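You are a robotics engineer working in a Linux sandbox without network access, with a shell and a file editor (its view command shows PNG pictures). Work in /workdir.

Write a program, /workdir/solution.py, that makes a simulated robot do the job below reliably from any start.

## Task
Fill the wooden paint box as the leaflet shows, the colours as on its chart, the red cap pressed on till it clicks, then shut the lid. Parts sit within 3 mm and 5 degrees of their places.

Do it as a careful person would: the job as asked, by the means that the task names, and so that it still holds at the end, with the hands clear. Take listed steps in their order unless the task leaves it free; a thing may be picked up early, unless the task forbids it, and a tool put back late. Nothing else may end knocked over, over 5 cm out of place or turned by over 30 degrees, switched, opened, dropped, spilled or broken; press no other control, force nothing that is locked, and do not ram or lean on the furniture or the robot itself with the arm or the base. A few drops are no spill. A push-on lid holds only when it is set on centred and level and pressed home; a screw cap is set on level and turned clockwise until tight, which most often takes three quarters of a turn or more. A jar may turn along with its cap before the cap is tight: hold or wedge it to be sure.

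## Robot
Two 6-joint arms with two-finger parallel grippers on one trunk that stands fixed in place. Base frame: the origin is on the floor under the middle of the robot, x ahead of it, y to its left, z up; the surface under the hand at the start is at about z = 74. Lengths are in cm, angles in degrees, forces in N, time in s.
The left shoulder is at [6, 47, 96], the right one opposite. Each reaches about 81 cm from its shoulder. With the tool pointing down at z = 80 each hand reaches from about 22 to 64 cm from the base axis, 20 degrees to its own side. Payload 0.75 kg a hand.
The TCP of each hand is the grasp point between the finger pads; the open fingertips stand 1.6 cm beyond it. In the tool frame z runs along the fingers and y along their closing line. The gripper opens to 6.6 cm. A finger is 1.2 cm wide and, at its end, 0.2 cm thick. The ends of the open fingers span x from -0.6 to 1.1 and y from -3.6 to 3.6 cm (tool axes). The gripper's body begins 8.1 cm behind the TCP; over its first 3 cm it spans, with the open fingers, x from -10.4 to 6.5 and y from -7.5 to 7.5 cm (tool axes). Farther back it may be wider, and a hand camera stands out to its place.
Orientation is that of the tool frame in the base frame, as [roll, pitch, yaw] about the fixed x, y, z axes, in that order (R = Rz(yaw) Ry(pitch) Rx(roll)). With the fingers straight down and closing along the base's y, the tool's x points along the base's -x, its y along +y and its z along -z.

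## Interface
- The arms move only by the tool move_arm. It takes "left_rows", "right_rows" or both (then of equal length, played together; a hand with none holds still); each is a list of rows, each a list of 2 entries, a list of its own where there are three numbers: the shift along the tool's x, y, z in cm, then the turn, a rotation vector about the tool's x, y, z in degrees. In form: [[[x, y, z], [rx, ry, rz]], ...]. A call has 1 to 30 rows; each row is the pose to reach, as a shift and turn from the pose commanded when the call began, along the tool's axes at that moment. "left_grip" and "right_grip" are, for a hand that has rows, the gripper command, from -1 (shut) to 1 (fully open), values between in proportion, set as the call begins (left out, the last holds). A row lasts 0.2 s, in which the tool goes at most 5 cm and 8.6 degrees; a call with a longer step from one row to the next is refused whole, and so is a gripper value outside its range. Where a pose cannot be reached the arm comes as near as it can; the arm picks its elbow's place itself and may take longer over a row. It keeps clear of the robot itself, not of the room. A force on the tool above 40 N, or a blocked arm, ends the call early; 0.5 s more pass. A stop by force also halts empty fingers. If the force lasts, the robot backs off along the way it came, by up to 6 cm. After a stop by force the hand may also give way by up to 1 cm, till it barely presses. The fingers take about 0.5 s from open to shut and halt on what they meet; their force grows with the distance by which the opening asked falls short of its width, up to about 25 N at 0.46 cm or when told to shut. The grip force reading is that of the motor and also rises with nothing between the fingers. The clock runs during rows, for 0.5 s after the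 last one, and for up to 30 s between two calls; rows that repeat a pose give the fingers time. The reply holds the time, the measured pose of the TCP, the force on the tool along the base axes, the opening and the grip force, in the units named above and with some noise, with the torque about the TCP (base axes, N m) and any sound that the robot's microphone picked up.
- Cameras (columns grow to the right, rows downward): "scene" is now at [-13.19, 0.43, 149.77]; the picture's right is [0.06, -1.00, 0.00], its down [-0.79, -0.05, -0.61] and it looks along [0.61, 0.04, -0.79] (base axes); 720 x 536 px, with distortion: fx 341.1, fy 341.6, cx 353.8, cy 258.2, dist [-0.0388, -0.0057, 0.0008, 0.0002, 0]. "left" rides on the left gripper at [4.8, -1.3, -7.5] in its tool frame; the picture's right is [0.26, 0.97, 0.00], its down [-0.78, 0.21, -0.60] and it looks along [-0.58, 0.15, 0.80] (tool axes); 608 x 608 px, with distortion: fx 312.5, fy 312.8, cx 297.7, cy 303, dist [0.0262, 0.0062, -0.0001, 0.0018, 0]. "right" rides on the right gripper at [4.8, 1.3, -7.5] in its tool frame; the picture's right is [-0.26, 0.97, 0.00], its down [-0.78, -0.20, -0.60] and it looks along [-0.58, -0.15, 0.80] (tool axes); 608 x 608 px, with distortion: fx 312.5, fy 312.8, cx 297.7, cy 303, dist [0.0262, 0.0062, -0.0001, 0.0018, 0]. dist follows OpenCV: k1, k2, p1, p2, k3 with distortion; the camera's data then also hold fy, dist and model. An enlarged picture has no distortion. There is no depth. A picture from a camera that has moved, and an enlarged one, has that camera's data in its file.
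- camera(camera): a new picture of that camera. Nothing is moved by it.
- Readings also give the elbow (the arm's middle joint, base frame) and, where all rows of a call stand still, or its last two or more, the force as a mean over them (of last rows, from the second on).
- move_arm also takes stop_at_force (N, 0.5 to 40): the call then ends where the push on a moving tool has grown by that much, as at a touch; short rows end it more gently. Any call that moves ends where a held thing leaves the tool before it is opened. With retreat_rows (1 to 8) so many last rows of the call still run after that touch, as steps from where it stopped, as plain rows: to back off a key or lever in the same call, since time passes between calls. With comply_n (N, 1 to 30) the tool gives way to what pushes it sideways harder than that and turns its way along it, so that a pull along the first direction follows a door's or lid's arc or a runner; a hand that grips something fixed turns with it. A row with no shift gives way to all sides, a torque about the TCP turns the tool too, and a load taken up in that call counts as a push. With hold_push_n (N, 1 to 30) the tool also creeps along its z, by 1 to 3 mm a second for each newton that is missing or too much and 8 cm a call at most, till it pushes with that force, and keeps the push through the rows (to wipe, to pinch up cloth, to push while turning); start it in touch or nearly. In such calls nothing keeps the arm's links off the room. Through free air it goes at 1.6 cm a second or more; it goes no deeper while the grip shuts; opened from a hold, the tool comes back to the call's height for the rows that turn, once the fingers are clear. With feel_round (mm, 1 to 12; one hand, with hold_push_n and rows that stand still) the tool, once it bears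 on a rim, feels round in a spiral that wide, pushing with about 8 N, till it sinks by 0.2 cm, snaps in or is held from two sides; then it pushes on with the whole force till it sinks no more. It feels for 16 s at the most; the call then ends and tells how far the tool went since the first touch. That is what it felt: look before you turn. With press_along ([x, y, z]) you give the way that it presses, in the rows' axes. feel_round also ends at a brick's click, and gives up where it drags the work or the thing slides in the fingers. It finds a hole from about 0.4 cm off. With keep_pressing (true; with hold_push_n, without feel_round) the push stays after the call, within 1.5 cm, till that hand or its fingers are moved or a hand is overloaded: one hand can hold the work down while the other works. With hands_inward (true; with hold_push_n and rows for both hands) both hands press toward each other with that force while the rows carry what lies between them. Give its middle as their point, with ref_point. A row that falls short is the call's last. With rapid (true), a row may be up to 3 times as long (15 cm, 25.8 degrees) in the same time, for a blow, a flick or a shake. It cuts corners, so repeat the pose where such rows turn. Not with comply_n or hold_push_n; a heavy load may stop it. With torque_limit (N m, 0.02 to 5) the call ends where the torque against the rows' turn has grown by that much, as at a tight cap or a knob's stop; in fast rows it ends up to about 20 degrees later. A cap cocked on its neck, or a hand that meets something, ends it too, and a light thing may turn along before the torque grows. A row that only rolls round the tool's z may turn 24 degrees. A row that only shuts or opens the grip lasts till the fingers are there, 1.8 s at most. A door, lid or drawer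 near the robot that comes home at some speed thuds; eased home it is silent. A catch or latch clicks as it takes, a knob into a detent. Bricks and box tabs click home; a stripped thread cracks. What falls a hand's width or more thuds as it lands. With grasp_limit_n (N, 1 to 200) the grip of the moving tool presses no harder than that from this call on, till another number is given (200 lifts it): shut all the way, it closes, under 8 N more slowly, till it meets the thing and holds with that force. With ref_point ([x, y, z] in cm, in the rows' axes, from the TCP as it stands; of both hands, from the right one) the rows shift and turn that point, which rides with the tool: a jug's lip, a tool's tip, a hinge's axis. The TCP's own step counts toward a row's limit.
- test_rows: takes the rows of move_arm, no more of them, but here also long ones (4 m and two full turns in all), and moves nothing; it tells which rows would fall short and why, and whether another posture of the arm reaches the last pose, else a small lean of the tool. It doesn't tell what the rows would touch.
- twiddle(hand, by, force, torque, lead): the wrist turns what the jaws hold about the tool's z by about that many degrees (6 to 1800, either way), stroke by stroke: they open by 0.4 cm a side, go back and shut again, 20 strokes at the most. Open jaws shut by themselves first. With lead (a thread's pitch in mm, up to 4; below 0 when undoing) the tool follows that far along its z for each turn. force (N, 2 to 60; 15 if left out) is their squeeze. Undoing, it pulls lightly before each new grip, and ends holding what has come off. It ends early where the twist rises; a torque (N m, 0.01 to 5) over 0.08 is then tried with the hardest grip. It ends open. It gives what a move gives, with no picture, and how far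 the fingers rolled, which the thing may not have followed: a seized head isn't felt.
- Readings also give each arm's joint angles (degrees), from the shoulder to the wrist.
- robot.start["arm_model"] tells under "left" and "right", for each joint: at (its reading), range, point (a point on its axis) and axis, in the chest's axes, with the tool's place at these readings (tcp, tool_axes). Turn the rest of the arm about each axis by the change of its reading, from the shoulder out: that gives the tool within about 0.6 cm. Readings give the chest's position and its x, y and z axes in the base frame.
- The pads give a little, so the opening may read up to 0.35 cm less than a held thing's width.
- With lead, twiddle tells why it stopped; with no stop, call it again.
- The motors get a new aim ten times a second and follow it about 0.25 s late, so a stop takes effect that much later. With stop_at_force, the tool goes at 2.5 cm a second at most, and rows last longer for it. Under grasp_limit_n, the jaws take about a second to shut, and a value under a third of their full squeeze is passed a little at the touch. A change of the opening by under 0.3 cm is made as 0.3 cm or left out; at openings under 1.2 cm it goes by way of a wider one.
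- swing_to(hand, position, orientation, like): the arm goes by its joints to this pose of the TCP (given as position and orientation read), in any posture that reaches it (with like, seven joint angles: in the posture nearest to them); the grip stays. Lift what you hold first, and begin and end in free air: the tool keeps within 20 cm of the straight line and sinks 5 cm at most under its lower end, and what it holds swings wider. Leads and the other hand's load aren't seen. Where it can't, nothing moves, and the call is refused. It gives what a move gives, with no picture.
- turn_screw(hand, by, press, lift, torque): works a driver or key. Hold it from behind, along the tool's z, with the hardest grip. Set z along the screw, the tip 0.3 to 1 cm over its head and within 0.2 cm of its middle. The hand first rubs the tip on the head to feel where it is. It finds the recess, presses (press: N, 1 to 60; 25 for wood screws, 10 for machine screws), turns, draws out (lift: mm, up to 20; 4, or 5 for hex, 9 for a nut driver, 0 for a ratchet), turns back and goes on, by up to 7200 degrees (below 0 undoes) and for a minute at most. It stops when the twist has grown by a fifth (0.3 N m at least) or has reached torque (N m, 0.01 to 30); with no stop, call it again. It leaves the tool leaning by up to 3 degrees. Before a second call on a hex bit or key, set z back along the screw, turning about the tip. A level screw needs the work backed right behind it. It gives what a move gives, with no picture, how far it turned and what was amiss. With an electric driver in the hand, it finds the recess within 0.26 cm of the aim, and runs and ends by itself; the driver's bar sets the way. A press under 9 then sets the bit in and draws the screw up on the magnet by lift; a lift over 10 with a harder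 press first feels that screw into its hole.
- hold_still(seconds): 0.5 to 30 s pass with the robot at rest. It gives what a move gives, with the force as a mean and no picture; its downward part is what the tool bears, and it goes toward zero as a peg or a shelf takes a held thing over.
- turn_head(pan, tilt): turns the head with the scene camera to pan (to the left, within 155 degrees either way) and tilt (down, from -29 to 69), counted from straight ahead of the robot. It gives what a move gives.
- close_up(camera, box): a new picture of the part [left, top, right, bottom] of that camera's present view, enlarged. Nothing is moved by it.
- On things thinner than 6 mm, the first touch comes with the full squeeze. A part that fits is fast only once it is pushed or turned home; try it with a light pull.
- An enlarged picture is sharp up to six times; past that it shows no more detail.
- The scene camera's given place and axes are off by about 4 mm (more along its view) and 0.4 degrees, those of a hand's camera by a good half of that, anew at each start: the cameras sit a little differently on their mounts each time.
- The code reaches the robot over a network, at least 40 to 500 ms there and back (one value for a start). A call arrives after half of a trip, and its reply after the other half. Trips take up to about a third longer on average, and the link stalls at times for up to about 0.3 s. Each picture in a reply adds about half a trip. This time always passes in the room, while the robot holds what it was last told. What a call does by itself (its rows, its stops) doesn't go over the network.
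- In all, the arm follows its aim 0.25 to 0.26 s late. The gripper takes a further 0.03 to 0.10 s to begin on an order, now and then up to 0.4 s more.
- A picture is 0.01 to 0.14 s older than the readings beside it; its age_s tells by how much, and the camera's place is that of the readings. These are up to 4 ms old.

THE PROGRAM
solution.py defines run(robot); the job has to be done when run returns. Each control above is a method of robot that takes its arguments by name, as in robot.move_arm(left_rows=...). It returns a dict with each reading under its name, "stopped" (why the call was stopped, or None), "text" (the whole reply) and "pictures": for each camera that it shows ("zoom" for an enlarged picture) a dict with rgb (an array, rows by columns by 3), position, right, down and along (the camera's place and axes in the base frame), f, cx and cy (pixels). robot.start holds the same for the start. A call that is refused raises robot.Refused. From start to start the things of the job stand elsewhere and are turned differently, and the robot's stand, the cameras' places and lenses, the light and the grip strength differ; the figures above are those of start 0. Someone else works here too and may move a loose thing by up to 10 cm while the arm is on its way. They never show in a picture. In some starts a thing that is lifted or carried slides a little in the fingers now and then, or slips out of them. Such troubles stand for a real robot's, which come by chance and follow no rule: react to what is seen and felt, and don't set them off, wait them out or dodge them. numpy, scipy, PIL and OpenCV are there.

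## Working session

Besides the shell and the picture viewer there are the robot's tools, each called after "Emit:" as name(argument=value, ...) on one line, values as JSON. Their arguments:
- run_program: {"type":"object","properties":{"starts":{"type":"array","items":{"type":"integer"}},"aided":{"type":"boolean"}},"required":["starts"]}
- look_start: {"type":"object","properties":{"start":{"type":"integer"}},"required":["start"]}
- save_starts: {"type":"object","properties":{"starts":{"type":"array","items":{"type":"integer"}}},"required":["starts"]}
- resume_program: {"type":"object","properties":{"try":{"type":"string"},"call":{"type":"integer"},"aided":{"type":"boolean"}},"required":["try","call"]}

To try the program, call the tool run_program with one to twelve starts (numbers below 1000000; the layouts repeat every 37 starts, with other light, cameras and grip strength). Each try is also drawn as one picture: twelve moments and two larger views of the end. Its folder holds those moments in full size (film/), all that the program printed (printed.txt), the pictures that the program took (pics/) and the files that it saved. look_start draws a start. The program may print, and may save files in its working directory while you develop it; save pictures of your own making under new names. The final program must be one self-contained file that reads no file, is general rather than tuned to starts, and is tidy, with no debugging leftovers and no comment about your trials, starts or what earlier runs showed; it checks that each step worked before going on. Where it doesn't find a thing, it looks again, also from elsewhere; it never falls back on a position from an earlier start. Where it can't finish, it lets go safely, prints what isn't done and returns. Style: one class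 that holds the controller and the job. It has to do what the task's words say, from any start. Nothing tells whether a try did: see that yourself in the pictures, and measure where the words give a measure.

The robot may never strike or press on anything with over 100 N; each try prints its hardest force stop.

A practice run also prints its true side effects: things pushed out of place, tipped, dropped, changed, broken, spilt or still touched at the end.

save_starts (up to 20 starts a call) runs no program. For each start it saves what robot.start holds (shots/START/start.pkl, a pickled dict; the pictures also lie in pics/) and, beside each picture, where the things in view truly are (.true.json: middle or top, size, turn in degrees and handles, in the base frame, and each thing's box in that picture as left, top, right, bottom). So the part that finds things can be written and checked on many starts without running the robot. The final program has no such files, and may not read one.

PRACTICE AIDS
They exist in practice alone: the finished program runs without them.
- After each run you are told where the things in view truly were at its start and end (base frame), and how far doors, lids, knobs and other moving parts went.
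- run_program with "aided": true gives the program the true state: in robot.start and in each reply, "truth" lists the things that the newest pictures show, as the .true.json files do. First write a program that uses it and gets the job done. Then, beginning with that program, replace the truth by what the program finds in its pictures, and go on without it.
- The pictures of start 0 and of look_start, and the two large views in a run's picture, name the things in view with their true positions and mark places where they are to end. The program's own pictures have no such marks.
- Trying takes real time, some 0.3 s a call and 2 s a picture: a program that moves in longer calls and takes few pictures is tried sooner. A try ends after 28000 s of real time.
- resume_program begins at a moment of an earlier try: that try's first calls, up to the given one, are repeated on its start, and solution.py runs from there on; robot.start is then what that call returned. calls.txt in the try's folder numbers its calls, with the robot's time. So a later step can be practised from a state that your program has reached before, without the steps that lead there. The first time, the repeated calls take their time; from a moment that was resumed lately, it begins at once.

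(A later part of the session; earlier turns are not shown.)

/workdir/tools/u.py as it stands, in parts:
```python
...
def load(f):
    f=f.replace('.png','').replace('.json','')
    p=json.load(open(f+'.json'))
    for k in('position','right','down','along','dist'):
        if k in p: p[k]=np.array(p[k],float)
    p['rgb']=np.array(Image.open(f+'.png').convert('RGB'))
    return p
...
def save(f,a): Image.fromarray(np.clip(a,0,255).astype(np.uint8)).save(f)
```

View /workdir/view/a.png

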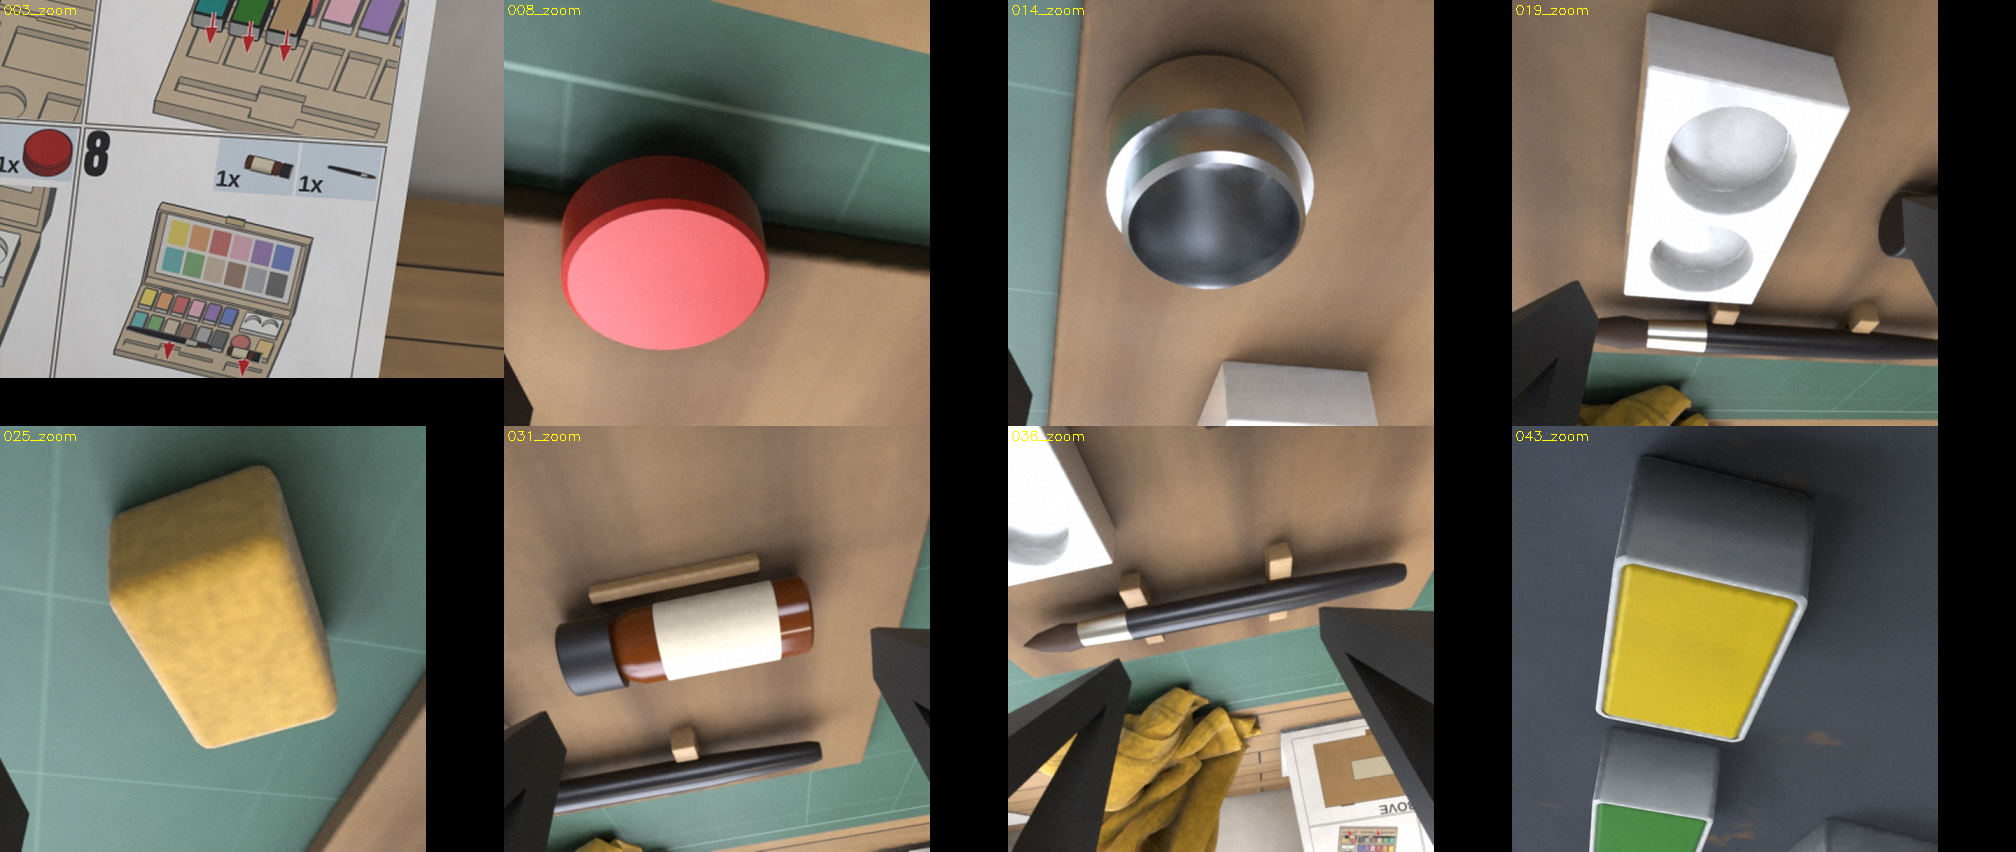

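```bash
cd /workdir; mkdir -p src; cat > src/00_head.py <<'E'
"""Fills the wooden paint box as its leaflet shows, and shuts the lid.

Lengths are in cm and angles in degrees. A pose is a 4 x 4 matrix. The box's frame lies in the
middle of its deck, x to the right as seen from the front, y toward the hinge. A part's frame lies
in the middle of its underside, with the axes that the box has once the part is in its pocket.
"""
from types import SimpleNamespace as Record

import cv2
import numpy as np
from scipy.optimize import linear_sum_assignment
from scipy.spatial.transform import Rotation

X, Y, Z = np.eye(3)

# The arms.
SHOULDER = {'left': np.array([6., 47., 96.]), 'right': np.array([6., -47., 96.])}
SENSE = {'left': -1, 'right': 1}
UPPER_ARM, ELBOW_OFFSET, FOREARM, HAND = 30.0, 5.96, 30.0, 19.97
JOINT_RANGE = np.array([[-175, 175], [-104, 70], [12, 178], [-175, 175], [-105, 126], [-175, 175]])
FULL_OPENING = 6.6
TIP = 1.6

# The box.
TABLE = 74.0
BOX_LENGTH, BOX_WIDTH, BOX_HEIGHT = 27.0, 15.0, 1.4
POCKET_DEPTH = 0.8
LID_OPEN, LID_DEPTH = 112.0, 2.2
COLOURS = ['yellow', 'orange', 'red', 'pink', 'purple', 'blue',
           'teal', 'green', 'beige', 'brown', 'grey', 'black']
POCKETS = {name: (-11.3 + 2.9 * (i % 6), 4.35 - 5.3 * (i // 6), 2.5, 3.9)
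           for i, name in enumerate(COLOURS)}
POCKETS.update(dish=(9.1, 4.35, 6.7, 3.9), pad=(11.2, -0.95, 2.7, 3.9), pot=(7.0, -0.95, 3.3, 3.3),
               vial=(9.0, -5.55, 6.4, 1.95), brush=(-4.5, -5.55, 15.8, 1.35))
FINGER_RECESS = (-4.5, -5.55, 3.6, 3.1)


E
cat > src/10_geom.py <<'E'
def turn(axis, degrees=1.0):
    """Rotation matrix about an axis whose length scales the angle."""
    return Rotation.from_rotvec(np.asarray(axis, float) * degrees, degrees=True).as_matrix()


def rotvec(R):
    return Rotation.from_matrix(R[:3, :3]).as_rotvec(degrees=True)


def pose(p=(0, 0, 0), R=np.eye(3)):
    T = np.eye(4)
    T[:3, :3], T[:3, 3] = R[:3, :3], p
    return T


def flat(x, y, z, yaw=0.0):
    return pose((x, y, z), turn(Z, yaw))


def inv(T):
    return pose(-T[:3, :3].T @ T[:3, 3], T[:3, :3].T)


def carry(T, points):
    return np.asarray(points, float) @ T[:3, :3].T + T[:3, 3]


def yaw_of(T):
    return np.degrees(np.arctan2(T[1, 0] - T[0, 1], T[0, 0] + T[1, 1]))


def tilt_of(T):
    return np.degrees(np.arccos(np.clip(T[2, 2], -1, 1)))


def wrap(degrees, period=360.0):
    return (degrees + period / 2) % period - period / 2


def norm(v):
    return np.linalg.norm(v, axis=-1)


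def unit(v):
    return v / np.maximum(norm(v), 1e-9)[..., None]


def blend(A, B, share):
    """The pose that lies this share of the way from A to B."""
    return pose(A[:3, 3] + share * (B[:3, 3] - A[:3, 3]),
                A[:3, :3] @ turn(rotvec(inv(A) @ B), share))


def leaning(azimuth, lean):
    """Tool axes: fingers down, the wrist leaning toward the azimuth with the camera under it."""
    return turn(Z, azimuth) @ turn(X, 180) @ turn(Y, -lean)


def forward(hand, q):
    """Pose of the TCP at these six joint angles."""
    s = SENSE[hand]
    upper = turn(Z, s * q[0]) @ turn(Y, q[1])
    fore = upper @ turn(Y, q[2])
    tool = fore @ turn(Z, s * q[3]) @ turn(Y, q[4]) @ turn(Z, s * q[5])
    return pose(SHOULDER[hand] + upper @ [ELBOW_OFFSET, 0, UPPER_ARM] + FOREARM * fore[:, 2]
                + HAND * tool[:, 2], tool)


def joints(hand, T, margin=0.0):
    """Joint angles for a pose of the TCP, or None if it isn't that margin inside their ranges."""
    s = SENSE[hand]
    wrist = T[:3, 3] - HAND * T[:3, 2] - SHOULDER[hand]
    upper, reach = np.hypot(UPPER_ARM, ELBOW_OFFSET), norm(wrist)
    if not 12 < reach < upper + FOREARM:
        return None
    offset = np.degrees(np.arctan2(ELBOW_OFFSET, UPPER_ARM))
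    bend = np.degrees(np.arccos((reach ** 2 - upper ** 2 - FOREARM ** 2) / (2 * upper * FOREARM)))
    rise = np.degrees(np.arccos((reach ** 2 + upper ** 2 - FOREARM ** 2) / (2 * upper * reach)))
    azimuth = np.degrees(np.arctan2(wrist[1], wrist[0]))
    q2, q3 = np.degrees(np.arccos(wrist[2] / reach)) - rise - offset, bend + offset
    M = (turn(Z, azimuth) @ turn(Y, q2 + q3)).T @ T[:3, :3]
    q4, q5, q6 = np.degrees([np.arctan2(M[1, 2], M[0, 2]), np.arccos(np.clip(M[2, 2], -1, 1)),
                             np.arctan2(M[2, 1], -M[2, 0])])
    q = np.array([s * azimuth, q2, q3, s * q4, q5, s * q6])
    inside = (q >= JOINT_RANGE[:, 0] + margin) & (q <= JOINT_RANGE[:, 1] - margin)
    return q if inside.all() else None


E
cat > src/20_fit.py <<'E'
def view_of(picture):
    """A picture with its lens and with the camera's pose as it is read."""
    axes = np.column_stack([picture['right'], picture['down'], picture['along']])
    return Record(image=np.asarray(picture['rgb'], np.float32),
                  pose=pose(picture['position'], Rotation.from_matrix(axes).as_matrix()),
                  focal=np.array([picture['f'], picture.get('fy', picture['f'])]),
                  centre=np.array([picture['cx'], picture['cy']]),
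                  dist=np.asarray(picture.get('dist', np.zeros(5)), float))


def project(view, points):
    """Pixels of points that are given in the camera's frame."""
    depth = np.maximum(points[..., 2], 0.2)
    x, y = np.clip(points[..., 0] / depth, -2, 2), np.clip(points[..., 1] / depth, -2, 2)
    k1, k2, p1, p2 = view.dist[:4]
    r2 = np.minimum(x * x + y * y, 3.0)
    gain = 1 + k1 * r2 + k2 * r2 * r2
    return np.stack([x * gain + 2 * p1 * x * y + p2 * (r2 + 2 * x * x),
                     y * gain + 2 * p2 * x * y + p1 * (r2 + 2 * y * y)], -1) * view.focal + view.centre


def pixels(view, points):
    """Pixels of points that are given in the base frame."""
    return project(view, carry(inv(view.pose), points))


def sample(image, uv):
    uv = np.asarray(uv, np.float32)
    return cv2.remap(image, uv[..., 0], uv[..., 1], cv2.INTER_LINEAR, borderMode=cv2.BORDER_REPLICATE)


def inside(view, uv, border=3):
    height, width = view.image.shape[:2]
    return ((uv >= border) & (uv < np.array([width, height]) - border - 1)).all(-1)


def line(a, b, lighter=(0, 0, 0), step=0.25, gap=0.15):
    """Samples along an edge: rows of place, direction and the side that looks lighter, if known."""
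    a, b = np.asarray(a, float), np.asarray(b, float)
    length = norm(b - a)
    shares = np.linspace(gap, length - gap, max(2, int(length / step))) / length
    rest = np.tile(np.r_[(b - a) / length, lighter], (len(shares), 1))
    return np.column_stack([a + shares[:, None] * (b - a), rest])


def outline(corners, z, outward=0, **spacing):
    """Edges of a level anticlockwise polygon; outward is 1 if it is lighter outside, -1 if inside."""
    corners = [np.array([x, y, z]) for x, y in corners]
    return np.vstack([line(a, b, outward * np.cross(unit(b - a), Z), **spacing)
                      for a, b in zip(corners, corners[1:] + corners[:1])])


def rectangle(x, y, length, width):
    return [(x + i * length / 2, y + j * width / 2) for i, j in ((-1, -1), (1, -1), (1, 1), (-1, 1))]


def ring(x, y, z, radius, outward=0, count=40):
    a = np.arange(count) * 2 * np.pi / count
    out = np.column_stack([np.cos(a), np.sin(a), 0 * a])
    return np.column_stack([radius * out + [x, y, z], np.cross(Z, out), outward * out])


def moved(T, edges):
    return np.column_stack([carry(T, edges[:, :3]), edges[:, 3:6] @ T[:3, :3].T, edges[:, 6:9] @ T[:3, :3].T])


def behind(points, eye, T, size, margin=0.0):
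    """Which points are hidden from the eye by a block that stands on the pose T."""
    half = np.asarray(size) / 2
    a, b = carry(inv(T), eye) - half * Z, carry(inv(T), points) - half * Z
    way = np.where(np.abs(b - a) < 1e-9, 1e-9, b - a)
    t1, t2 = (-half - margin - a) / way, (half + margin - a) / way
    near, far = np.minimum(t1, t2).max(-1), np.maximum(t1, t2).min(-1)
    return (near < far) & (near < 1) & (far > 0)


def freedom(frame, shifts, turns):
    """How far a thing may be off: shifts along and turns about a frame's axes, as twists (v, w)."""
    origin, axes = frame[:3, 3], frame[:3, :3].T
    twists = [np.r_[axis * s, 0, 0, 0] for axis, s in zip(axes, np.broadcast_to(shifts, 3)) if s]
    for axis, degrees in zip(axes, np.broadcast_to(turns, 3)):
        if degrees:
            w = axis * np.radians(degrees)
            twists.append(np.r_[np.cross(origin, w), w])
    return np.array(twists)


def twisted(twist):
    v, w = twist[:3], twist[3:]
    return pose(v + np.cross(w, v) / 2 + np.cross(w, np.cross(w, v)) / 6, turn(np.degrees(w)))


def edge_scan(view, T, edges, twists, reach, stride):
    """Contrast across each model edge, and how many pixels each twist moves that edge."""
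    C = inv(view.pose) @ T
    points = carry(C, edges[:, :3])
    uv = project(view, points)

    def image_way(ways):
        return (project(view, points + 0.01 * ways @ C[:3, :3].T) - uv) / 0.01

    along = unit(image_way(edges[:, 3:6]))
    across = along[:, ::-1] * [1, -1]
    lighter = np.sign((image_way(edges[:, 6:9]) * across).sum(1))
    gain = np.column_stack([(image_way(t[:3] + np.cross(t[3:], edges[:, :3])) * across).sum(1)
                            for t in twists])
    offsets = np.arange(-reach - 1, reach + 2) * stride
    spots = uv[:, None] + offsets[:, None] * across[:, None]
    image = cv2.GaussianBlur(view.image, (0, 0), 0.7 * stride)
    strip = sum(sample(image, spots + k * stride * along[:, None]) for k in (-2, -1, 0, 1, 2)) / 5
    slope = (strip[:, 2:] - strip[:, :-2]) / (strip[:, 1:-1].mean(2, keepdims=True) / 2 + 60)
    signed = slope.mean(2) * lighter[:, None]
    contrast = np.where(lighter[:, None] == 0, norm(slope) / np.sqrt(3), np.maximum(signed, -0.25 * signed))
    valid = inside(view, spots[:, 1:-1])
    if hasattr(view, 'hidden'):
        valid &= sample(view.hidden, spots[:, 1:-1]) < 0.5
    return contrast * valid, gain, valid[:, reach] & (points[:, 2] > 0.5)


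def fit(view, guess, model, twists, search=True, weight=1.0):
    """Pose at which a model's edges lie on the picture's edges.

    model(eye) gives the edges that show from that place in its frame; twists, in that frame too,
    tell how far off the guess may be. The result tells the share of the edges that were met.
    """
    rng = np.random.default_rng(0)
    state = np.zeros(len(twists))
    result = Record(pose=guess, met=0.0, count=0, off=0.0, spread=np.inf)

    def scan(reach, stride):
        T = guess @ twisted(state @ twists)
        edges = model(carry(inv(T), view.pose[:3, 3]))
        if len(edges) < 8:
            return None
        contrast, gain, shown = edge_scan(view, T, edges, twists, reach, stride)
        return (contrast[shown], gain[shown], edges[shown]) if shown.sum() >= 8 else None

    first = scan(2, 1)
    if first is None:
        return result
    span = np.percentile(norm(first[1]), 80)
    scale = 1.0
    while search and span * scale > 1.2:
        stride = max(1.0, span * scale / 10)
        found = scan(32, stride)
        if found is None:
            return result
        contrast, gain, _ = found
        keep = rng.permutation(len(gain))[:350]
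        contrast, gain = contrast[keep], gain[keep] / stride
        score = (contrast / (contrast + 0.06)).astype(np.float32)
        rows = np.arange(len(gain))
        mean, root = np.zeros(len(state)), scale * np.eye(len(state))
        for blur in (2.5, 2.0, 1.5, 1.2, 1.0, 1.0):
            soft = cv2.GaussianBlur(score, (0, 0), blur, sigmaY=0.01)
            soft = np.pad(soft - soft.mean(1, keepdims=True), ((0, 0), (1, 1)))
            tries = mean + rng.standard_normal((1500, len(state))) @ root.T
            total = soft[rows, np.clip(np.rint(tries @ gain.T).astype(int) + 33, 0, 66)].sum(1)
            best = tries[np.argsort(0.4 * ((tries + state) ** 2).sum(1) - total)[:40]]
            mean = best[:12].mean(0)
            root = np.linalg.cholesky(1.3 * np.cov(best.T).reshape(len(state), -1) + 1e-5 * np.eye(len(state)))
        state = state + mean
        scale *= 0.3
    for reach, limit in ((6, 4.0), (4, 2.5), (3, 1.6), (3, 1.3)):
        found = scan(reach, 1)
        if found is None:
            return result
        contrast, gain, edges = found
        rows, steps = np.arange(len(gain)), np.arange(1 - reach, reach)
        middle = contrast[:, 1:-1]
        peaks = middle * ((middle >= contrast[:, :-2]) & (middle > contrast[:, 2:]) & (contrast[:, :-2] > 0))
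        k = (np.sqrt(peaks) * np.exp(-0.5 * (steps / limit) ** 2)).argmax(1)
        before, peak, after = contrast[rows, k], contrast[rows, k + 1], contrast[rows, k + 2]
        miss = steps[k] + np.clip(0.5 * (before - after) / np.minimum(before - 2 * peak + after, -1e-6), -1, 1)
        trust = np.clip((peaks[rows, k] - 0.015) / 0.06, 0, 1)
        change = np.zeros(len(state))
        for _ in range(5):
            rest = miss - gain @ change
            w = weight * trust / (1 + (2.5 * rest / limit) ** 2) ** 2
            normal = gain.T @ (gain * w[:, None]) + np.eye(len(state))
            change = np.linalg.solve(normal, gain.T @ (w * miss) - state)
        state = state + change
    met = (trust > 0.15) & (np.abs(rest) < 1.0)
    return Record(pose=guess @ twisted(state @ twists), met=met.mean(), count=int(met.sum()),
                  off=np.abs(state).max(), edges=edges, hit=met, rest=rest,
                  spread=np.sqrt(np.trace(twists[:, :3].T @ np.linalg.inv(normal) @ twists[:, :3])))


E
cat > src/30_models.py <<'E'
def lid_frame(angle):
    """The lid's frame in the box's: on the hinge, y toward the back of the shut lid, z its top."""
    return pose((0, BOX_WIDTH / 2, 0), turn(X, -angle))


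def pocket_outlines():
    """Corners of the straight-sided pockets."""
    shapes = {name: rectangle(*POCKETS[name]) for name in POCKETS if name not in ('pot', 'brush')}
    a, b, c, d = rectangle(*POCKETS['brush'])
    e, f, g, h = rectangle(*FINGER_RECESS)
    shapes['brush'] = [a, (e[0], a[1]), e, f, (f[0], a[1]), b, c, (g[0], c[1]), g, h, (h[0], c[1]), d]
    return shapes


def deck_edges(eye, filled=(), step=0.25):
    """The edges of the box's lower half that show from the eye, but for the filled pockets' rims."""
    edges = [outline(corners, 0, 1, step=step) for name, corners in pocket_outlines().items()
             if name not in filled]
    if 'pot' not in filled:
        edges.append(ring(*POCKETS['pot'][:2], 0, POCKETS['pot'][2] / 2, 1, int(10 / step)))
    rim = outline(rectangle(0, 0, BOX_LENGTH, BOX_WIDTH), 0, -1, step=step)
    edges = np.vstack(edges + [rim[rim[:, 1] < BOX_WIDTH / 2 - 0.1]])
    lid = lid_frame(LID_OPEN) @ pose((0, -BOX_WIDTH / 2, 0))
    return edges[~behind(edges[:, :3], eye, lid, (BOX_LENGTH, BOX_WIDTH, LID_DEPTH), 0.1)]


E
cat > tools/build.sh <<'E'
#!/bin/bash
# build.sh [experiment file]: joins the parts into solution.py
cd /workdir; cat src/*.py > lib.py; cp lib.py solution.py
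if [ -n "$1" ]; then cat "$@" >> solution.py; fi
python3 -c "import ast;ast.parse(open('solution.py').read())"
E
chmod +x tools/build.sh; tools/build.sh
cat > tools/d.py <<'E'
import sys; sys.path[:0]=['/workdir','/workdir/tools']
from u import load, save, json, pickle, Image
from lib import *
import time, glob, os
def V(f): return view_of(load(f))
def draw(view,res,im=None,sc=1):
    if im is None: im=cv2.resize(view.image,None,fx=sc,fy=sc,interpolation=cv2.INTER_CUBIC).clip(0,255).astype(np.uint8)
    if hasattr(res,'edges'):
        uv=pixels(view,carry(res.pose,res.edges[:,:3]))
        for p,h in zip(uv,res.hit): cv2.circle(im,tuple(int(a) for a in np.rint(((p+.5)*sc-.5)*8)),8,(0,255,0) if h else (255,0,0),-1,cv2.LINE_AA,3)
    return im
def sheet(ims,n,f='view/a.png',sc=1):
    if sc!=1: ims=[cv2.resize(a,None,fx=sc,fy=sc,interpolation=cv2.INTER_AREA) for a in ims]
    H=max(a.shape[0] for a in ims);W=max(a.shape[1] for a in ims); n=min(n,len(ims))
    o=np.zeros((-(-len(ims)//n)*H,n*W,3),np.uint8)
    for i,a in enumerate(ims): o[i//n*H:i//n*H+a.shape[0],i%n*W:i%n*W+a.shape[1]]=np.clip(a,0,255)
    save(f,o)
def show(T): return f"{T[:3,3]} rot {rotvec(T)}"
E
cat > /tmp/a.py <<'E'
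import sys; sys.path.insert(0,'tools')
from d import *
ims=[]
for f,B in [('runs/006_start18/pics/003_zoom',flat(40.5,4.3,75.4,-103)),('runs/004_start13/pics/009_zoom',flat(57.2,-4.8,75.4,-88))]:
    v=V(f); t=time.time(); r=fit(v,B,deck_edges,freedom(np.eye(4),.6,(.5,.5,1.5))); print(f,show(inv(B)@r.pose),r.met,r.count,r.spread,time.time()-t); ims.append(draw(v,r))
cam=pose([4.8,-1.3,-7.5],Rotation.from_matrix(np.array([[.26,.97,0],[-.78,.21,-.6],[-.58,.15,.8]]).T).as_matrix())
for f,B in [('runs/006_start18/pics/%s'%n,flat(40.5,4.3,75.4,-103)) for n in('009_left','013_left','018_left','019_zoom')]+[('runs/008_start24/pics/%s'%n,flat(49.6,-1.5,75.4,-86)) for n in('009_left','011_left')]:
    v=V(f); tcp=v.pose@inv(cam); t=time.time()
    r=fit(v,B,deck_edges,freedom(inv(B)@tcp,.5,3))
    true=B@inv(r.pose)@tcp
    print(f,true[:3,3]-tcp[:3,3],rotvec(true@inv(tcp)),r.met,r.count,r.spread,time.time()-t); ims.append(draw(v,r))
sheet(ims,4,sc=.7)
E
python3 /tmp/a.py
```

```text
runs/006_start18/pics/003_zoom [ 0.15  0.12 -0.05] rot [-0.02  0.07  0.27] 0.9983193277310924 1188 0.024839410028574278 0.15724968910217285
runs/004_start13/pics/009_zoom [ 0.33 -0.35  0.71] rot [-0.03  0.01  0.4 ] 1.0 1210 0.03528626454626089 0.10852408409118652
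runs/006_start18/pics/009_left [-0.06  0.5  -0.22] [ 1.3  -0.1  -1.54] 0.9965317919075144 862 0.012399777375177747 0.1397557258605957
runs/006_start18/pics/013_left [-0.05  0.53 -0.21] [ 1.36 -0.13 -1.51] 0.9792099792099792 942 0.008731610659572831 0.1370868682861328
runs/006_start18/pics/018_left [-0.01  0.49 -0.22] [ 1.37 -0.11 -1.46] 0.9974293059125964 776 0.010181061357542306 0.13756155967712402
runs/006_start18/pics/019_zoom [ 0.01  0.48 -0.25] [ 1.36 -0.13 -1.49] 0.9939393939393939 656 0.010064857910391137 0.14252471923828125
runs/008_start24/pics/009_left [-0.26 -0.17 -0.57] [-1.54 -0.07  1.98] 0.6405307599517491 531 0.007666293721458523 0.1335911750793457
runs/008_start24/pics/011_left [-0.25 -0.16 -0.55] [-1.67 -0.15  1.92] 0.5917375455650061 487 0.00761169083009457 0.13478493690490723
```

View /workdir/view/a.png

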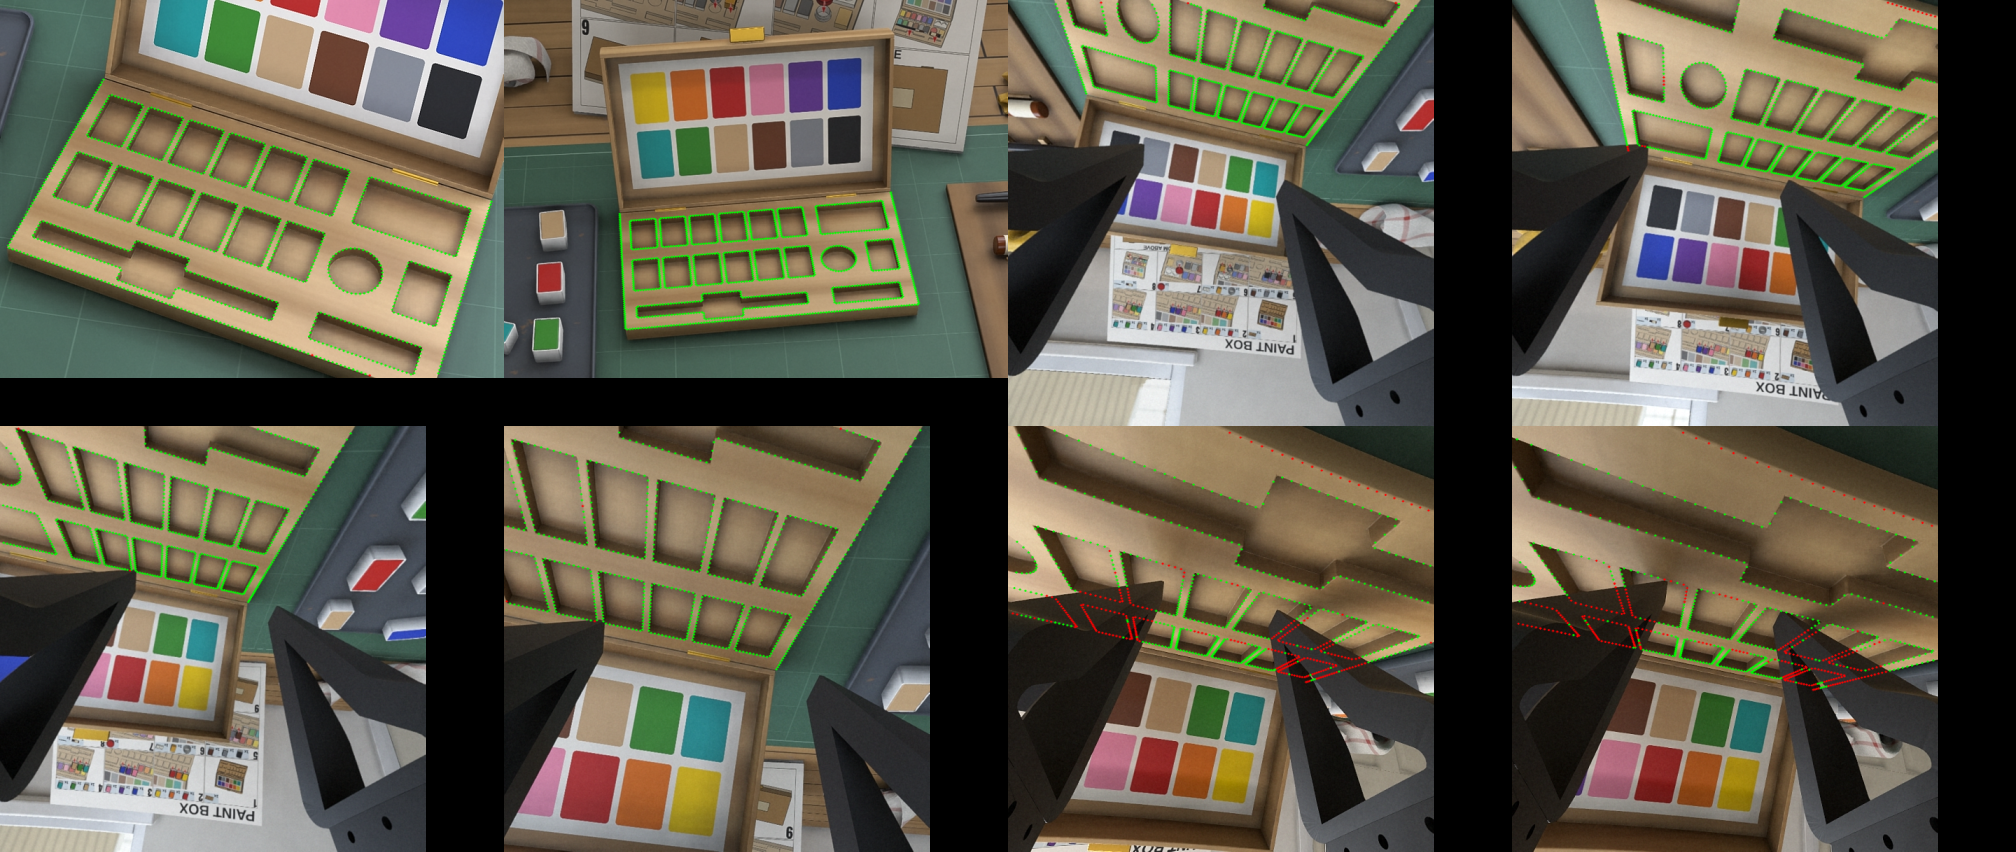

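```bash
cd /workdir; cat > exp/arm.py <<'E'
import pickle, time
np.set_printoptions(precision=2,suppress=True,linewidth=200)
class Arm:
    def __init__(s,robot):
        s.robot=robot; s.state=robot.start; s.aim={}; s.log=[]
    def call(s,name,**k):
        s.state=getattr(s.robot,name)(**k); return s.state
    def reading(s,h): return pose(s.state[h+'_position'],Rotation.from_euler('xyz',s.state[h+'_orientation'],degrees=True).as_matrix())
    def swing(s,h,T):
        s.call('swing_to',hand=h,position=T[:3,3].tolist(),orientation=Rotation.from_matrix(T[:3,:3]).as_euler('xyz',degrees=True).tolist()); s.aim[h]=T
    def play(s,h,poses,grip=None,**k):
        while poses:
            part,poses=poses[:30],poses[30:]
            rel=[inv(s.aim[h])@T for T in part]
            a={h+'_rows':[[T[:3,3].tolist(),rotvec(T).tolist()] for T in rel]}
            if grip is not None: a[h+'_grip']=grip
            s.call('move_arm',**a,**k); s.aim[h]=part[-1]
            if s.state['stopped']: print('STOP',s.state['stopped'])
    def move(s,h,T,step=3,deg=7,hold=0,**k):
        A=s.aim[h]; n=int(max(1,np.ceil(norm(T[:3,3]-A[:3,3])/step),np.ceil(norm(rotvec(inv(A)@T))/deg)))
        s.play(h,[blend(A,T,i/n) for i in range(1,n+1)]+[T]*hold,**k)
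    def look(s,cam): return view_of(s.call('camera',camera=cam)['pictures'][cam])
    def truth(s,name):
        t=[t for t in s.state['truth'] if name in t['name']]
        return t[0] if t else None
def show(T): return f"{T[:3,3]} {rotvec(T)}"
E
cat > exp/e6.py <<'E'
def run(robot):
    a=Arm(robot); h='left'
    t=a.truth('box'); B=flat(*t['centre'][:2],75.4,t['yaw'])
    a.swing('right',pose([25,-50,100],leaning(180,0)))
    T=B@pose([-3,0,4.5],leaning(-90,30))
    a.swing(h,flat(-3,0,10)@T); a.move(h,T)
    q0=joints(h,T); print(q0,a.state['left_joint angles'],joints(h,a.reading(h)),show(inv(forward(h,np.delete(a.state['left_joint angles'],2)))@a.reading(h)))
    G=B
    def true():
        nonlocal G
        v=a.look(h); r=fit(v,G,deck_edges,freedom(inv(G)@a.reading(h),.5,2)); G=r.pose
        return inv(r.pose)@a.reading(h)
    log=[]
    sg=np.array([1,-1,1,1,1,1])
    for i,d in enumerate(np.r_[np.linspace(0,1.2,5),np.linspace(1.0,-1.2,12),np.linspace(-1.0,1.2,12)]):
        a.move(h,forward(h,q0+d*sg))
        q=joints(h,a.reading(h))
        tr=true() if i%4==0 else None
        log.append(('ramp',d,q0+d*sg,q,a.reading(h),tr,a.state['left_contact_force']))
    rng=np.random.default_rng(1)
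    for amps in ([1,1,.8,.8,.65,.65,.5,.5,.4,.4,.3,.3,.2,.2],):
      for rep in (1,2):
        for i in range(6):
            U=flat(*rng.uniform(-.3,.3,3))@T; qa=joints(h,U)
            ps=[forward(h,qa+sg*am*(-1)**k) for k,am in enumerate(amps) for _ in range(rep)]+[U]
            a.play(h,ps)
            log.append(('dith%d'%rep,0,qa,joints(h,a.reading(h)),a.reading(h),true() if i<4 else None,a.state['left_contact_force']))
    pickle.dump((B,log),open('log6.pkl','wb'))
E
tools/build.sh exp/arm.py exp/e6.py
```

```text
(no output)
```

Emit:
run_program(starts=[2], aided=true)

```text
start 2: the program crashed; ended at 8 s after 5 calls; force stops 0; side effects: none; picture: runs/012_start2/film.png
truly, at the start (base frame, cm): wooden paint box middle [42.6, -1.0, 74.8], turned -114.0 degrees; yellow paint pan middle [37.2, 21.2, 75.2], turned -92.0 degrees; orange paint pan middle [57.8, 27.0, 75.2], turned -90.0 degrees; red paint pan middle [51.0, 21.2, 75.2], turned -88.0 degrees; pink paint pan middle [39.0, 27.9, 75.2], turned -163.0 degrees; purple paint pan middle [51.1, 39.1, 74.8], turned -81.0 degrees; blue paint pan middle [57.8, 32.8, 75.2], turned -86.0 degrees; teal paint pan middle [44.0, 27.0, 75.2], turned -88.0 degrees; green paint pan middle [44.1, 21.2, 75.2], turned -90.0 degrees; beige paint pan middle [57.9, 21.2, 75.2], turned -86.0 degrees; brown paint pan middle [37.4, 39.4, 74.8], turned -61.0 degrees; grey paint pan middle [51.0, 30.4, 75.2], turned 59.0 degrees; black paint pan middle [44.3, 39.2, 74.8], turned -71.0 degrees; mixing dish middle [31.7, -39.5, 75.3], turned 94.0 degrees; lifting pad middle [36.6, -27.7, 75.7], turned 31.0 degrees; water pot middle [49.6, -40.0, 75.5], turned -122.0 degrees
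truly, at the end (base frame, cm): wooden paint box middle [42.6, -1.0, 74.8], turned -114.0 degrees; yellow paint pan middle [37.2, 21.2, 75.2], turned -92.0 degrees; orange paint pan middle [57.8, 27.0, 75.2], turned -90.0 degrees; pink paint pan middle [39.0, 27.9, 75.2], turned -163.0 degrees; blue paint pan middle [57.8, 32.8, 75.2], turned -86.0 degrees; teal paint pan middle [44.0, 27.0, 75.2], turned -88.0 degrees; green paint pan middle [44.1, 21.2, 75.2], turned -90.0 degrees; beige paint pan middle [57.9, 21.2, 75.2], turned -86.0 degrees; brown paint pan middle [37.4, 39.4, 74.8], turned -61.0 degrees; black paint pan middle [44.3, 39.2, 74.8], turned -71.0 degrees; mixing dish middle [31.7, -39.5, 75.3], turned 94.0 degrees; lifting pad middle [36.6, -27.7, 75.7], turned 31.0 degrees; water pot middle [49.6, -40.0, 75.5], turned -122.0 degrees; travel brush middle [58.6, -29.0, 75.8], turned 180.0 degrees; gum vial middle [52.2, -25.0, 75.7], turned 180.0 degrees; water pot cap middle [38.6, -43.9, 74.5], turned 131.0 degrees
[ 55.14  43.76  79.26 -27.68  33.82  51.17] [55.4, 43.9, 0.0, 80.4, -27.1, 34.4, 50.5] [ 55.39  43.91  80.47 -27.2   34.33  50.62] [0.03 0.02 0.03] [-0.02 -0.02 -0.03]
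Traceback (most recent call last):
  File "solution.py", line 383, in run
    tr=true() if i%4==0 else None
       ~~~~^^
  File "solution.py", line 376, in true
    v=a.look(h); r=fit(v,G,deck_edges,freedom(inv(G)@a.reading(h),.5,2)); G=r.pose
                                                     ~~~~~~~~~^^^
  File "solution.py", line 347, in reading
    def reading(s,h): return pose(s.state[h+'_position'],Rotation.from_euler('xyz',s.state[h+'_orientation'],degrees=True).as_matrix())
                                  ~~~~~~~^^^^^^^^^^^^^^^
KeyError: 'left_position'
```

```bash
cd /workdir; R=$(ls -d runs/* | tail -1); cat > /tmp/a.py <<E
import sys; sys.path.insert(0,'tools')
from d import *
B,log=pickle.load(open(glob.glob('$R/**/log6.pkl',recursive=True)[0],'rb'))
for k,d,qa,q,R,tr,F in log:
    s=''
    if tr is not None: s=f'true-read {(B@tr)[:3,3]-R[:3,3]} {rotvec(B@tr@inv(R))}'
    print(k,'%.1f'%d,qa-q,(R[:3,3]-forward('left',qa)[:3,3]),s)
E
python3 /tmp/a.py
```

```text
Traceback (most recent call last):
  File "/tmp/a.py", line 3, in <module>
    B,log=pickle.load(open(glob.glob('runs/012_start2/**/log6.pkl',recursive=True)[0],'rb'))
                           ~~~~~~~~~~~~~~~~~~~~~~~~~~~~~~~~~~~~~~~~~~~~~~~~~~~~~~~^^^
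IndexError: list index out of range
```

```bash
cd /workdir; sed -i "s/s.state=getattr(s.robot,name)(\*\*k); return s.state/s.state={**s.state,**getattr(s.robot,name)(**k)}; return s.state/" exp/arm.py; tools/build.sh exp/arm.py exp/e6.py
```

```text
(no output)
```

Emit:
run_program(starts=[2], aided=true)

```text
start 2: the program ran to its end; ended at 118 s after 60 calls; force stops 0; side effects: none; picture: runs/013_start2/film.png
truly, at the start (base frame, cm): wooden paint box middle [42.6, -1.0, 74.8], turned -114.0 degrees; yellow paint pan middle [37.2, 21.2, 75.2], turned -92.0 degrees; orange paint pan middle [57.8, 27.0, 75.2], turned -90.0 degrees; red paint pan middle [51.0, 21.2, 75.2], turned -88.0 degrees; pink paint pan middle [39.0, 27.9, 75.2], turned -163.0 degrees; purple paint pan middle [51.1, 39.1, 74.8], turned -81.0 degrees; blue paint pan middle [57.8, 32.8, 75.2], turned -86.0 degrees; teal paint pan middle [44.0, 27.0, 75.2], turned -88.0 degrees; green paint pan middle [44.1, 21.2, 75.2], turned -90.0 degrees; beige paint pan middle [57.9, 21.2, 75.2], turned -86.0 degrees; brown paint pan middle [37.4, 39.4, 74.8], turned -61.0 degrees; grey paint pan middle [51.0, 30.4, 75.2], turned 59.0 degrees; black paint pan middle [44.3, 39.2, 74.8], turned -71.0 degrees; mixing dish middle [31.7, -39.5, 75.3], turned 94.0 degrees; lifting pad middle [36.6, -27.7, 75.7], turned 31.0 degrees; water pot middle [49.6, -40.0, 75.5], turned -122.0 degrees
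truly, at the end (base frame, cm): wooden paint box middle [42.6, -1.0, 74.8], turned -114.0 degrees; yellow paint pan middle [37.2, 21.2, 75.2], turned -92.0 degrees; orange paint pan middle [57.8, 27.0, 75.2], turned -90.0 degrees; pink paint pan middle [39.0, 27.9, 75.2], turned -163.0 degrees; blue paint pan middle [57.8, 32.8, 75.2], turned -86.0 degrees; teal paint pan middle [44.0, 27.0, 75.2], turned -88.0 degrees; green paint pan middle [44.1, 21.2, 75.2], turned -90.0 degrees; beige paint pan middle [57.9, 21.2, 75.2], turned -86.0 degrees; brown paint pan middle [37.4, 39.4, 74.8], turned -61.0 degrees; black paint pan middle [44.3, 39.2, 74.8], turned -71.0 degrees; mixing dish middle [31.7, -39.5, 75.3], turned 94.0 degrees; lifting pad middle [36.6, -27.7, 75.7], turned 31.0 degrees; water pot middle [49.6, -40.0, 75.5], turned -122.0 degrees; travel brush middle [58.6, -29.0, 75.8], turned 180.0 degrees; gum vial middle [52.2, -25.0, 75.7], turned 180.0 degrees; water pot cap middle [38.6, -43.9, 74.5], turned 131.0 degrees
[ 55.14  43.76  79.26 -27.68  33.82  51.17] [55.4, 43.9, 0.0, 80.4, -27.1, 34.4, 50.5] [ 55.39  43.91  80.47 -27.2   34.33  50.62] [0.03 0.02 0.03] [-0.02 -0.02 -0.03]
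```

```bash
cd /workdir; R=$(ls -d runs/* | tail -1); sed -i "s#runs/012_start2#$R#" /tmp/a.py; python3 /tmp/a.py
```

```text
ramp 0.0 [-0.24 -0.21 -1.1  -0.44 -0.45  0.62] [-0.7   0.55 -0.93] true-read [0.22 1.05 0.15] [ 2.09 -4.47 -7.93]
ramp 0.3 [ 0.07 -0.54 -0.77 -0.22 -0.1   0.55] [-0.34  0.57 -1.03] 
ramp 0.6 [ 0.36 -0.83 -0.57  0.16  0.25 -0.04] [-0.    0.64 -1.13] 
ramp 0.9 [ 0.32 -1.14 -0.3  -0.22 -0.04 -0.01] [-0.08  0.62 -1.35] 
ramp 1.2 [ 0.25 -1.46 -0.35  0.07  0.12  0.23] [-0.14  0.65 -1.65] true-read [0.25 1.11 0.13] [ 1.98 -4.46 -7.95]
ramp 1.0 [ 0.02 -1.23 -0.63 -0.09 -0.04 -0.04] [-0.41  0.64 -1.61] 
ramp 0.8 [-0.15 -1.05 -0.64 -0.64 -0.37  0.3 ] [-0.64  0.56 -1.51] 
ramp 0.6 [-0.23 -0.83 -0.8  -0.31 -0.39  0.23] [-0.66  0.56 -1.36] 
ramp 0.4 [-0.28 -0.65 -0.93 -0.54 -0.15  0.02] [-0.74  0.45 -1.25] true-read [0.21 1.08 0.13] [ 2.01 -4.47 -7.95]
ramp 0.2 [-0.31 -0.54 -0.77  0.06  0.   -0.37] [-0.58  0.31 -0.99] 
ramp 0.0 [-0.19 -0.57 -0.81 -0.62 -0.25  0.18] [-0.64  0.45 -1.12] 
ramp -0.2 [-0.27 -0.56 -0.84 -0.61 -0.39 -0.09] [-0.72  0.46 -1.15] 
ramp -0.4 [-0.26 -0.63 -0.91 -0.13  0.1  -0.11] [-0.64  0.38 -1.18] true-read [0.19 1.04 0.16] [ 2.08 -4.44 -7.97]
ramp -0.6 [-0.27 -0.81 -0.83 -0.25 -0.01 -0.24] [-0.68  0.41 -1.34] 
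ramp -0.8 [-0.21 -0.76 -0.66 -0.48 -0.33  0.04] [-0.62  0.44 -1.24] 
ramp -1.0 [-0.04 -0.6  -0.81 -0.76 -0.01  0.49] [-0.54  0.46 -1.15] 
ramp -1.2 [-0.23 -0.74 -0.61 -0.82 -0.36  0.29] [-0.68  0.39 -1.23] true-read [0.18 1.04 0.13] [ 2.21 -4.42 -7.93]
ramp -1.0 [ 0.04 -0.95 -0.37 -0.74 -0.13  0.74] [-0.39  0.43 -1.27] 
ramp -0.8 [ 0.22 -1.15 -0.25 -0.02  0.15  0.37] [-0.1   0.5  -1.32] 
ramp -0.6 [ 0.34 -1.34 -0.63  0.11  0.39  0.16] [-0.15  0.74 -1.7 ] 
ramp -0.4 [ 0.27 -1.5  -0.46 -0.02  0.46  0.33] [-0.18  0.62 -1.76] true-read [0.17 1.03 0.15] [ 2.15 -4.37 -8.02]
ramp -0.2 [ 0.32 -1.71 -0.29 -0.15  0.12  0.24] [-0.16  0.72 -1.91] 
ramp 0.0 [ 0.16 -1.86 -0.29  0.38  0.14 -0.1 ] [-0.22  0.68 -2.02] 
ramp 0.2 [ 0.4  -1.98 -0.45 -0.15  0.41  0.23] [-0.18  0.83 -2.24] 
ramp 0.4 [ 0.31 -1.91 -0.52  0.18  0.51 -0.1 ] [-0.19  0.77 -2.17] true-read [0.25 1.06 0.15] [ 2.   -4.36 -8.04]
ramp 0.6 [ 0.25 -2.04 -0.36  0.27 -0.22  0.06] [-0.24  0.93 -2.27] 
ramp 0.8 [ 0.28 -2.   -0.4   0.33  0.22 -0.13] [-0.18  0.81 -2.2 ] 
ramp 1.0 [ 0.21 -2.2  -0.17  0.46  0.1  -0.27] [-0.17  0.76 -2.27] 
ramp 1.2 [ 0.38 -2.26  0.   -0.22 -0.2   0.03] [-0.13  0.85 -2.31] true-read [0.28 1.09 0.11] [ 1.95 -4.4  -8.02]
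dith1 0.0 [ 0.23 -1.19 -0.37 -0.48 -0.4   0.49] [-0.26  0.73 -1.5 ] true-read [0.23 1.04 0.14] [ 2.09 -4.4  -8.  ]
dith1 0.0 [ 0.17 -0.88 -0.57 -0.27 -0.22  0.19] [-0.27  0.65 -1.27] true-read [0.24 1.05 0.14] [ 2.1  -4.46 -7.94]
dith1 0.0 [ 0.06 -1.11 -0.95  0.26  0.24 -0.43] [-0.41  0.7  -1.64] true-read [0.22 1.05 0.12] [ 2.08 -4.42 -7.96]
dith1 0.0 [ 0.1  -1.8  -0.35  0.05 -0.28 -0.05] [-0.36  0.78 -2.05] true-read [0.22 1.05 0.14] [ 2.08 -4.35 -8.03]
dith1 0.0 [ 0.14 -1.43 -0.54 -0.18 -0.21  0.04] [-0.37  0.77 -1.8 ] 
dith1 0.0 [ 0.2  -0.91 -0.63 -0.21  0.02  0.14] [-0.24  0.64 -1.31] 
dith2 0.0 [ 0.06 -1.5  -0.6  -0.14  0.1   0.08] [-0.42  0.66 -1.88] true-read [0.22 1.06 0.12] [ 2.07 -4.42 -7.99]
dith2 0.0 [ 0.21 -1.39 -0.37  0.2  -0.12  0.  ] [-0.17  0.7  -1.63] true-read [0.23 1.05 0.15] [ 2.09 -4.42 -7.98]
dith2 0.0 [ 0.21 -1.15 -0.48  0.04  0.31  0.09] [-0.17  0.55 -1.42] true-read [0.21 1.03 0.15] [ 2.13 -4.44 -7.95]
dith2 0.0 [-0.06 -1.45 -0.49  0.09  0.03 -0.18] [-0.44  0.54 -1.75] true-read [0.23 1.07 0.14] [ 2.07 -4.44 -7.96]
dith2 0.0 [ 0.03 -1.38 -0.24 -0.36 -0.57  0.18] [-0.39  0.63 -1.63] 
dith2 0.0 [-0.03 -1.11 -0.35 -0.36 -0.45  0.35] [-0.42  0.54 -1.41] 
```

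```bash
cd /workdir; cat > exp/e7.py <<'E'
CAM={'left':pose([4.8,-1.3,-7.5],Rotation.from_matrix(np.array([[.26,.97,0],[-.78,.21,-.6],[-.58,.15,.8]]).T).as_matrix()),
     'right':pose([4.8,1.3,-7.5],Rotation.from_matrix(np.array([[-.26,.97,0],[-.78,-.2,-.6],[-.58,-.15,.8]]).T).as_matrix())}
def run(robot):
    a=Arm(robot)
    t=a.truth('box'); B=flat(*t['centre'][:2],75.4,t['yaw'])
    rng=np.random.default_rng(3); log=[]
    a.swing('right',pose([22,-50,100],leaning(180,0)))
    a.swing('left',pose([22,50,100],leaning(180,0)))
    for h,n in (('left',22),('right',8)):
        v=view_of(robot.start['pictures'][h]); Ts=[]
        while len(Ts)<n:
            T=pose([rng.uniform(25,60),-SENSE[h]*rng.uniform(-10,30),rng.uniform(97,102)],leaning(rng.uniform(0,360),rng.uniform(-15,40))@turn(X,rng.uniform(-20,20)))
            q=joints(h,T,6)
            if q is None or abs(q[3])>100 or q[4]<15: continue
            v.pose=T@CAM[h]; uv=pixels(v,carry(B,[[-9,0,0],[9,0,0],[0,4,0],[0,-5,0]]))
            if carry(inv(B),v.pose[:3,3])[1]>10: continue
            if (inside(v,uv,20)&((uv[:,1]<220)|(abs(uv[:,0]-310)<100))).all(): Ts.append(T)
        Ts.sort(key=lambda T:joints(h,T)[5])
        for T in Ts:
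            a.swing(h,T); a.call('hold_still',seconds=.5)
            v=a.look(h)
            log.append((h,a.reading(h),v.pose,T,dict((k,a.state[h+k]) for k in('_contact_force','_torque','_joint angles'))))
        a.swing(h,pose([22,-50*SENSE[h],100],leaning(180,0)))
    pickle.dump((B,log),open('log7.pkl','wb'))
E
tools/build.sh exp/arm.py exp/e7.py
```

```text
(no output)
```

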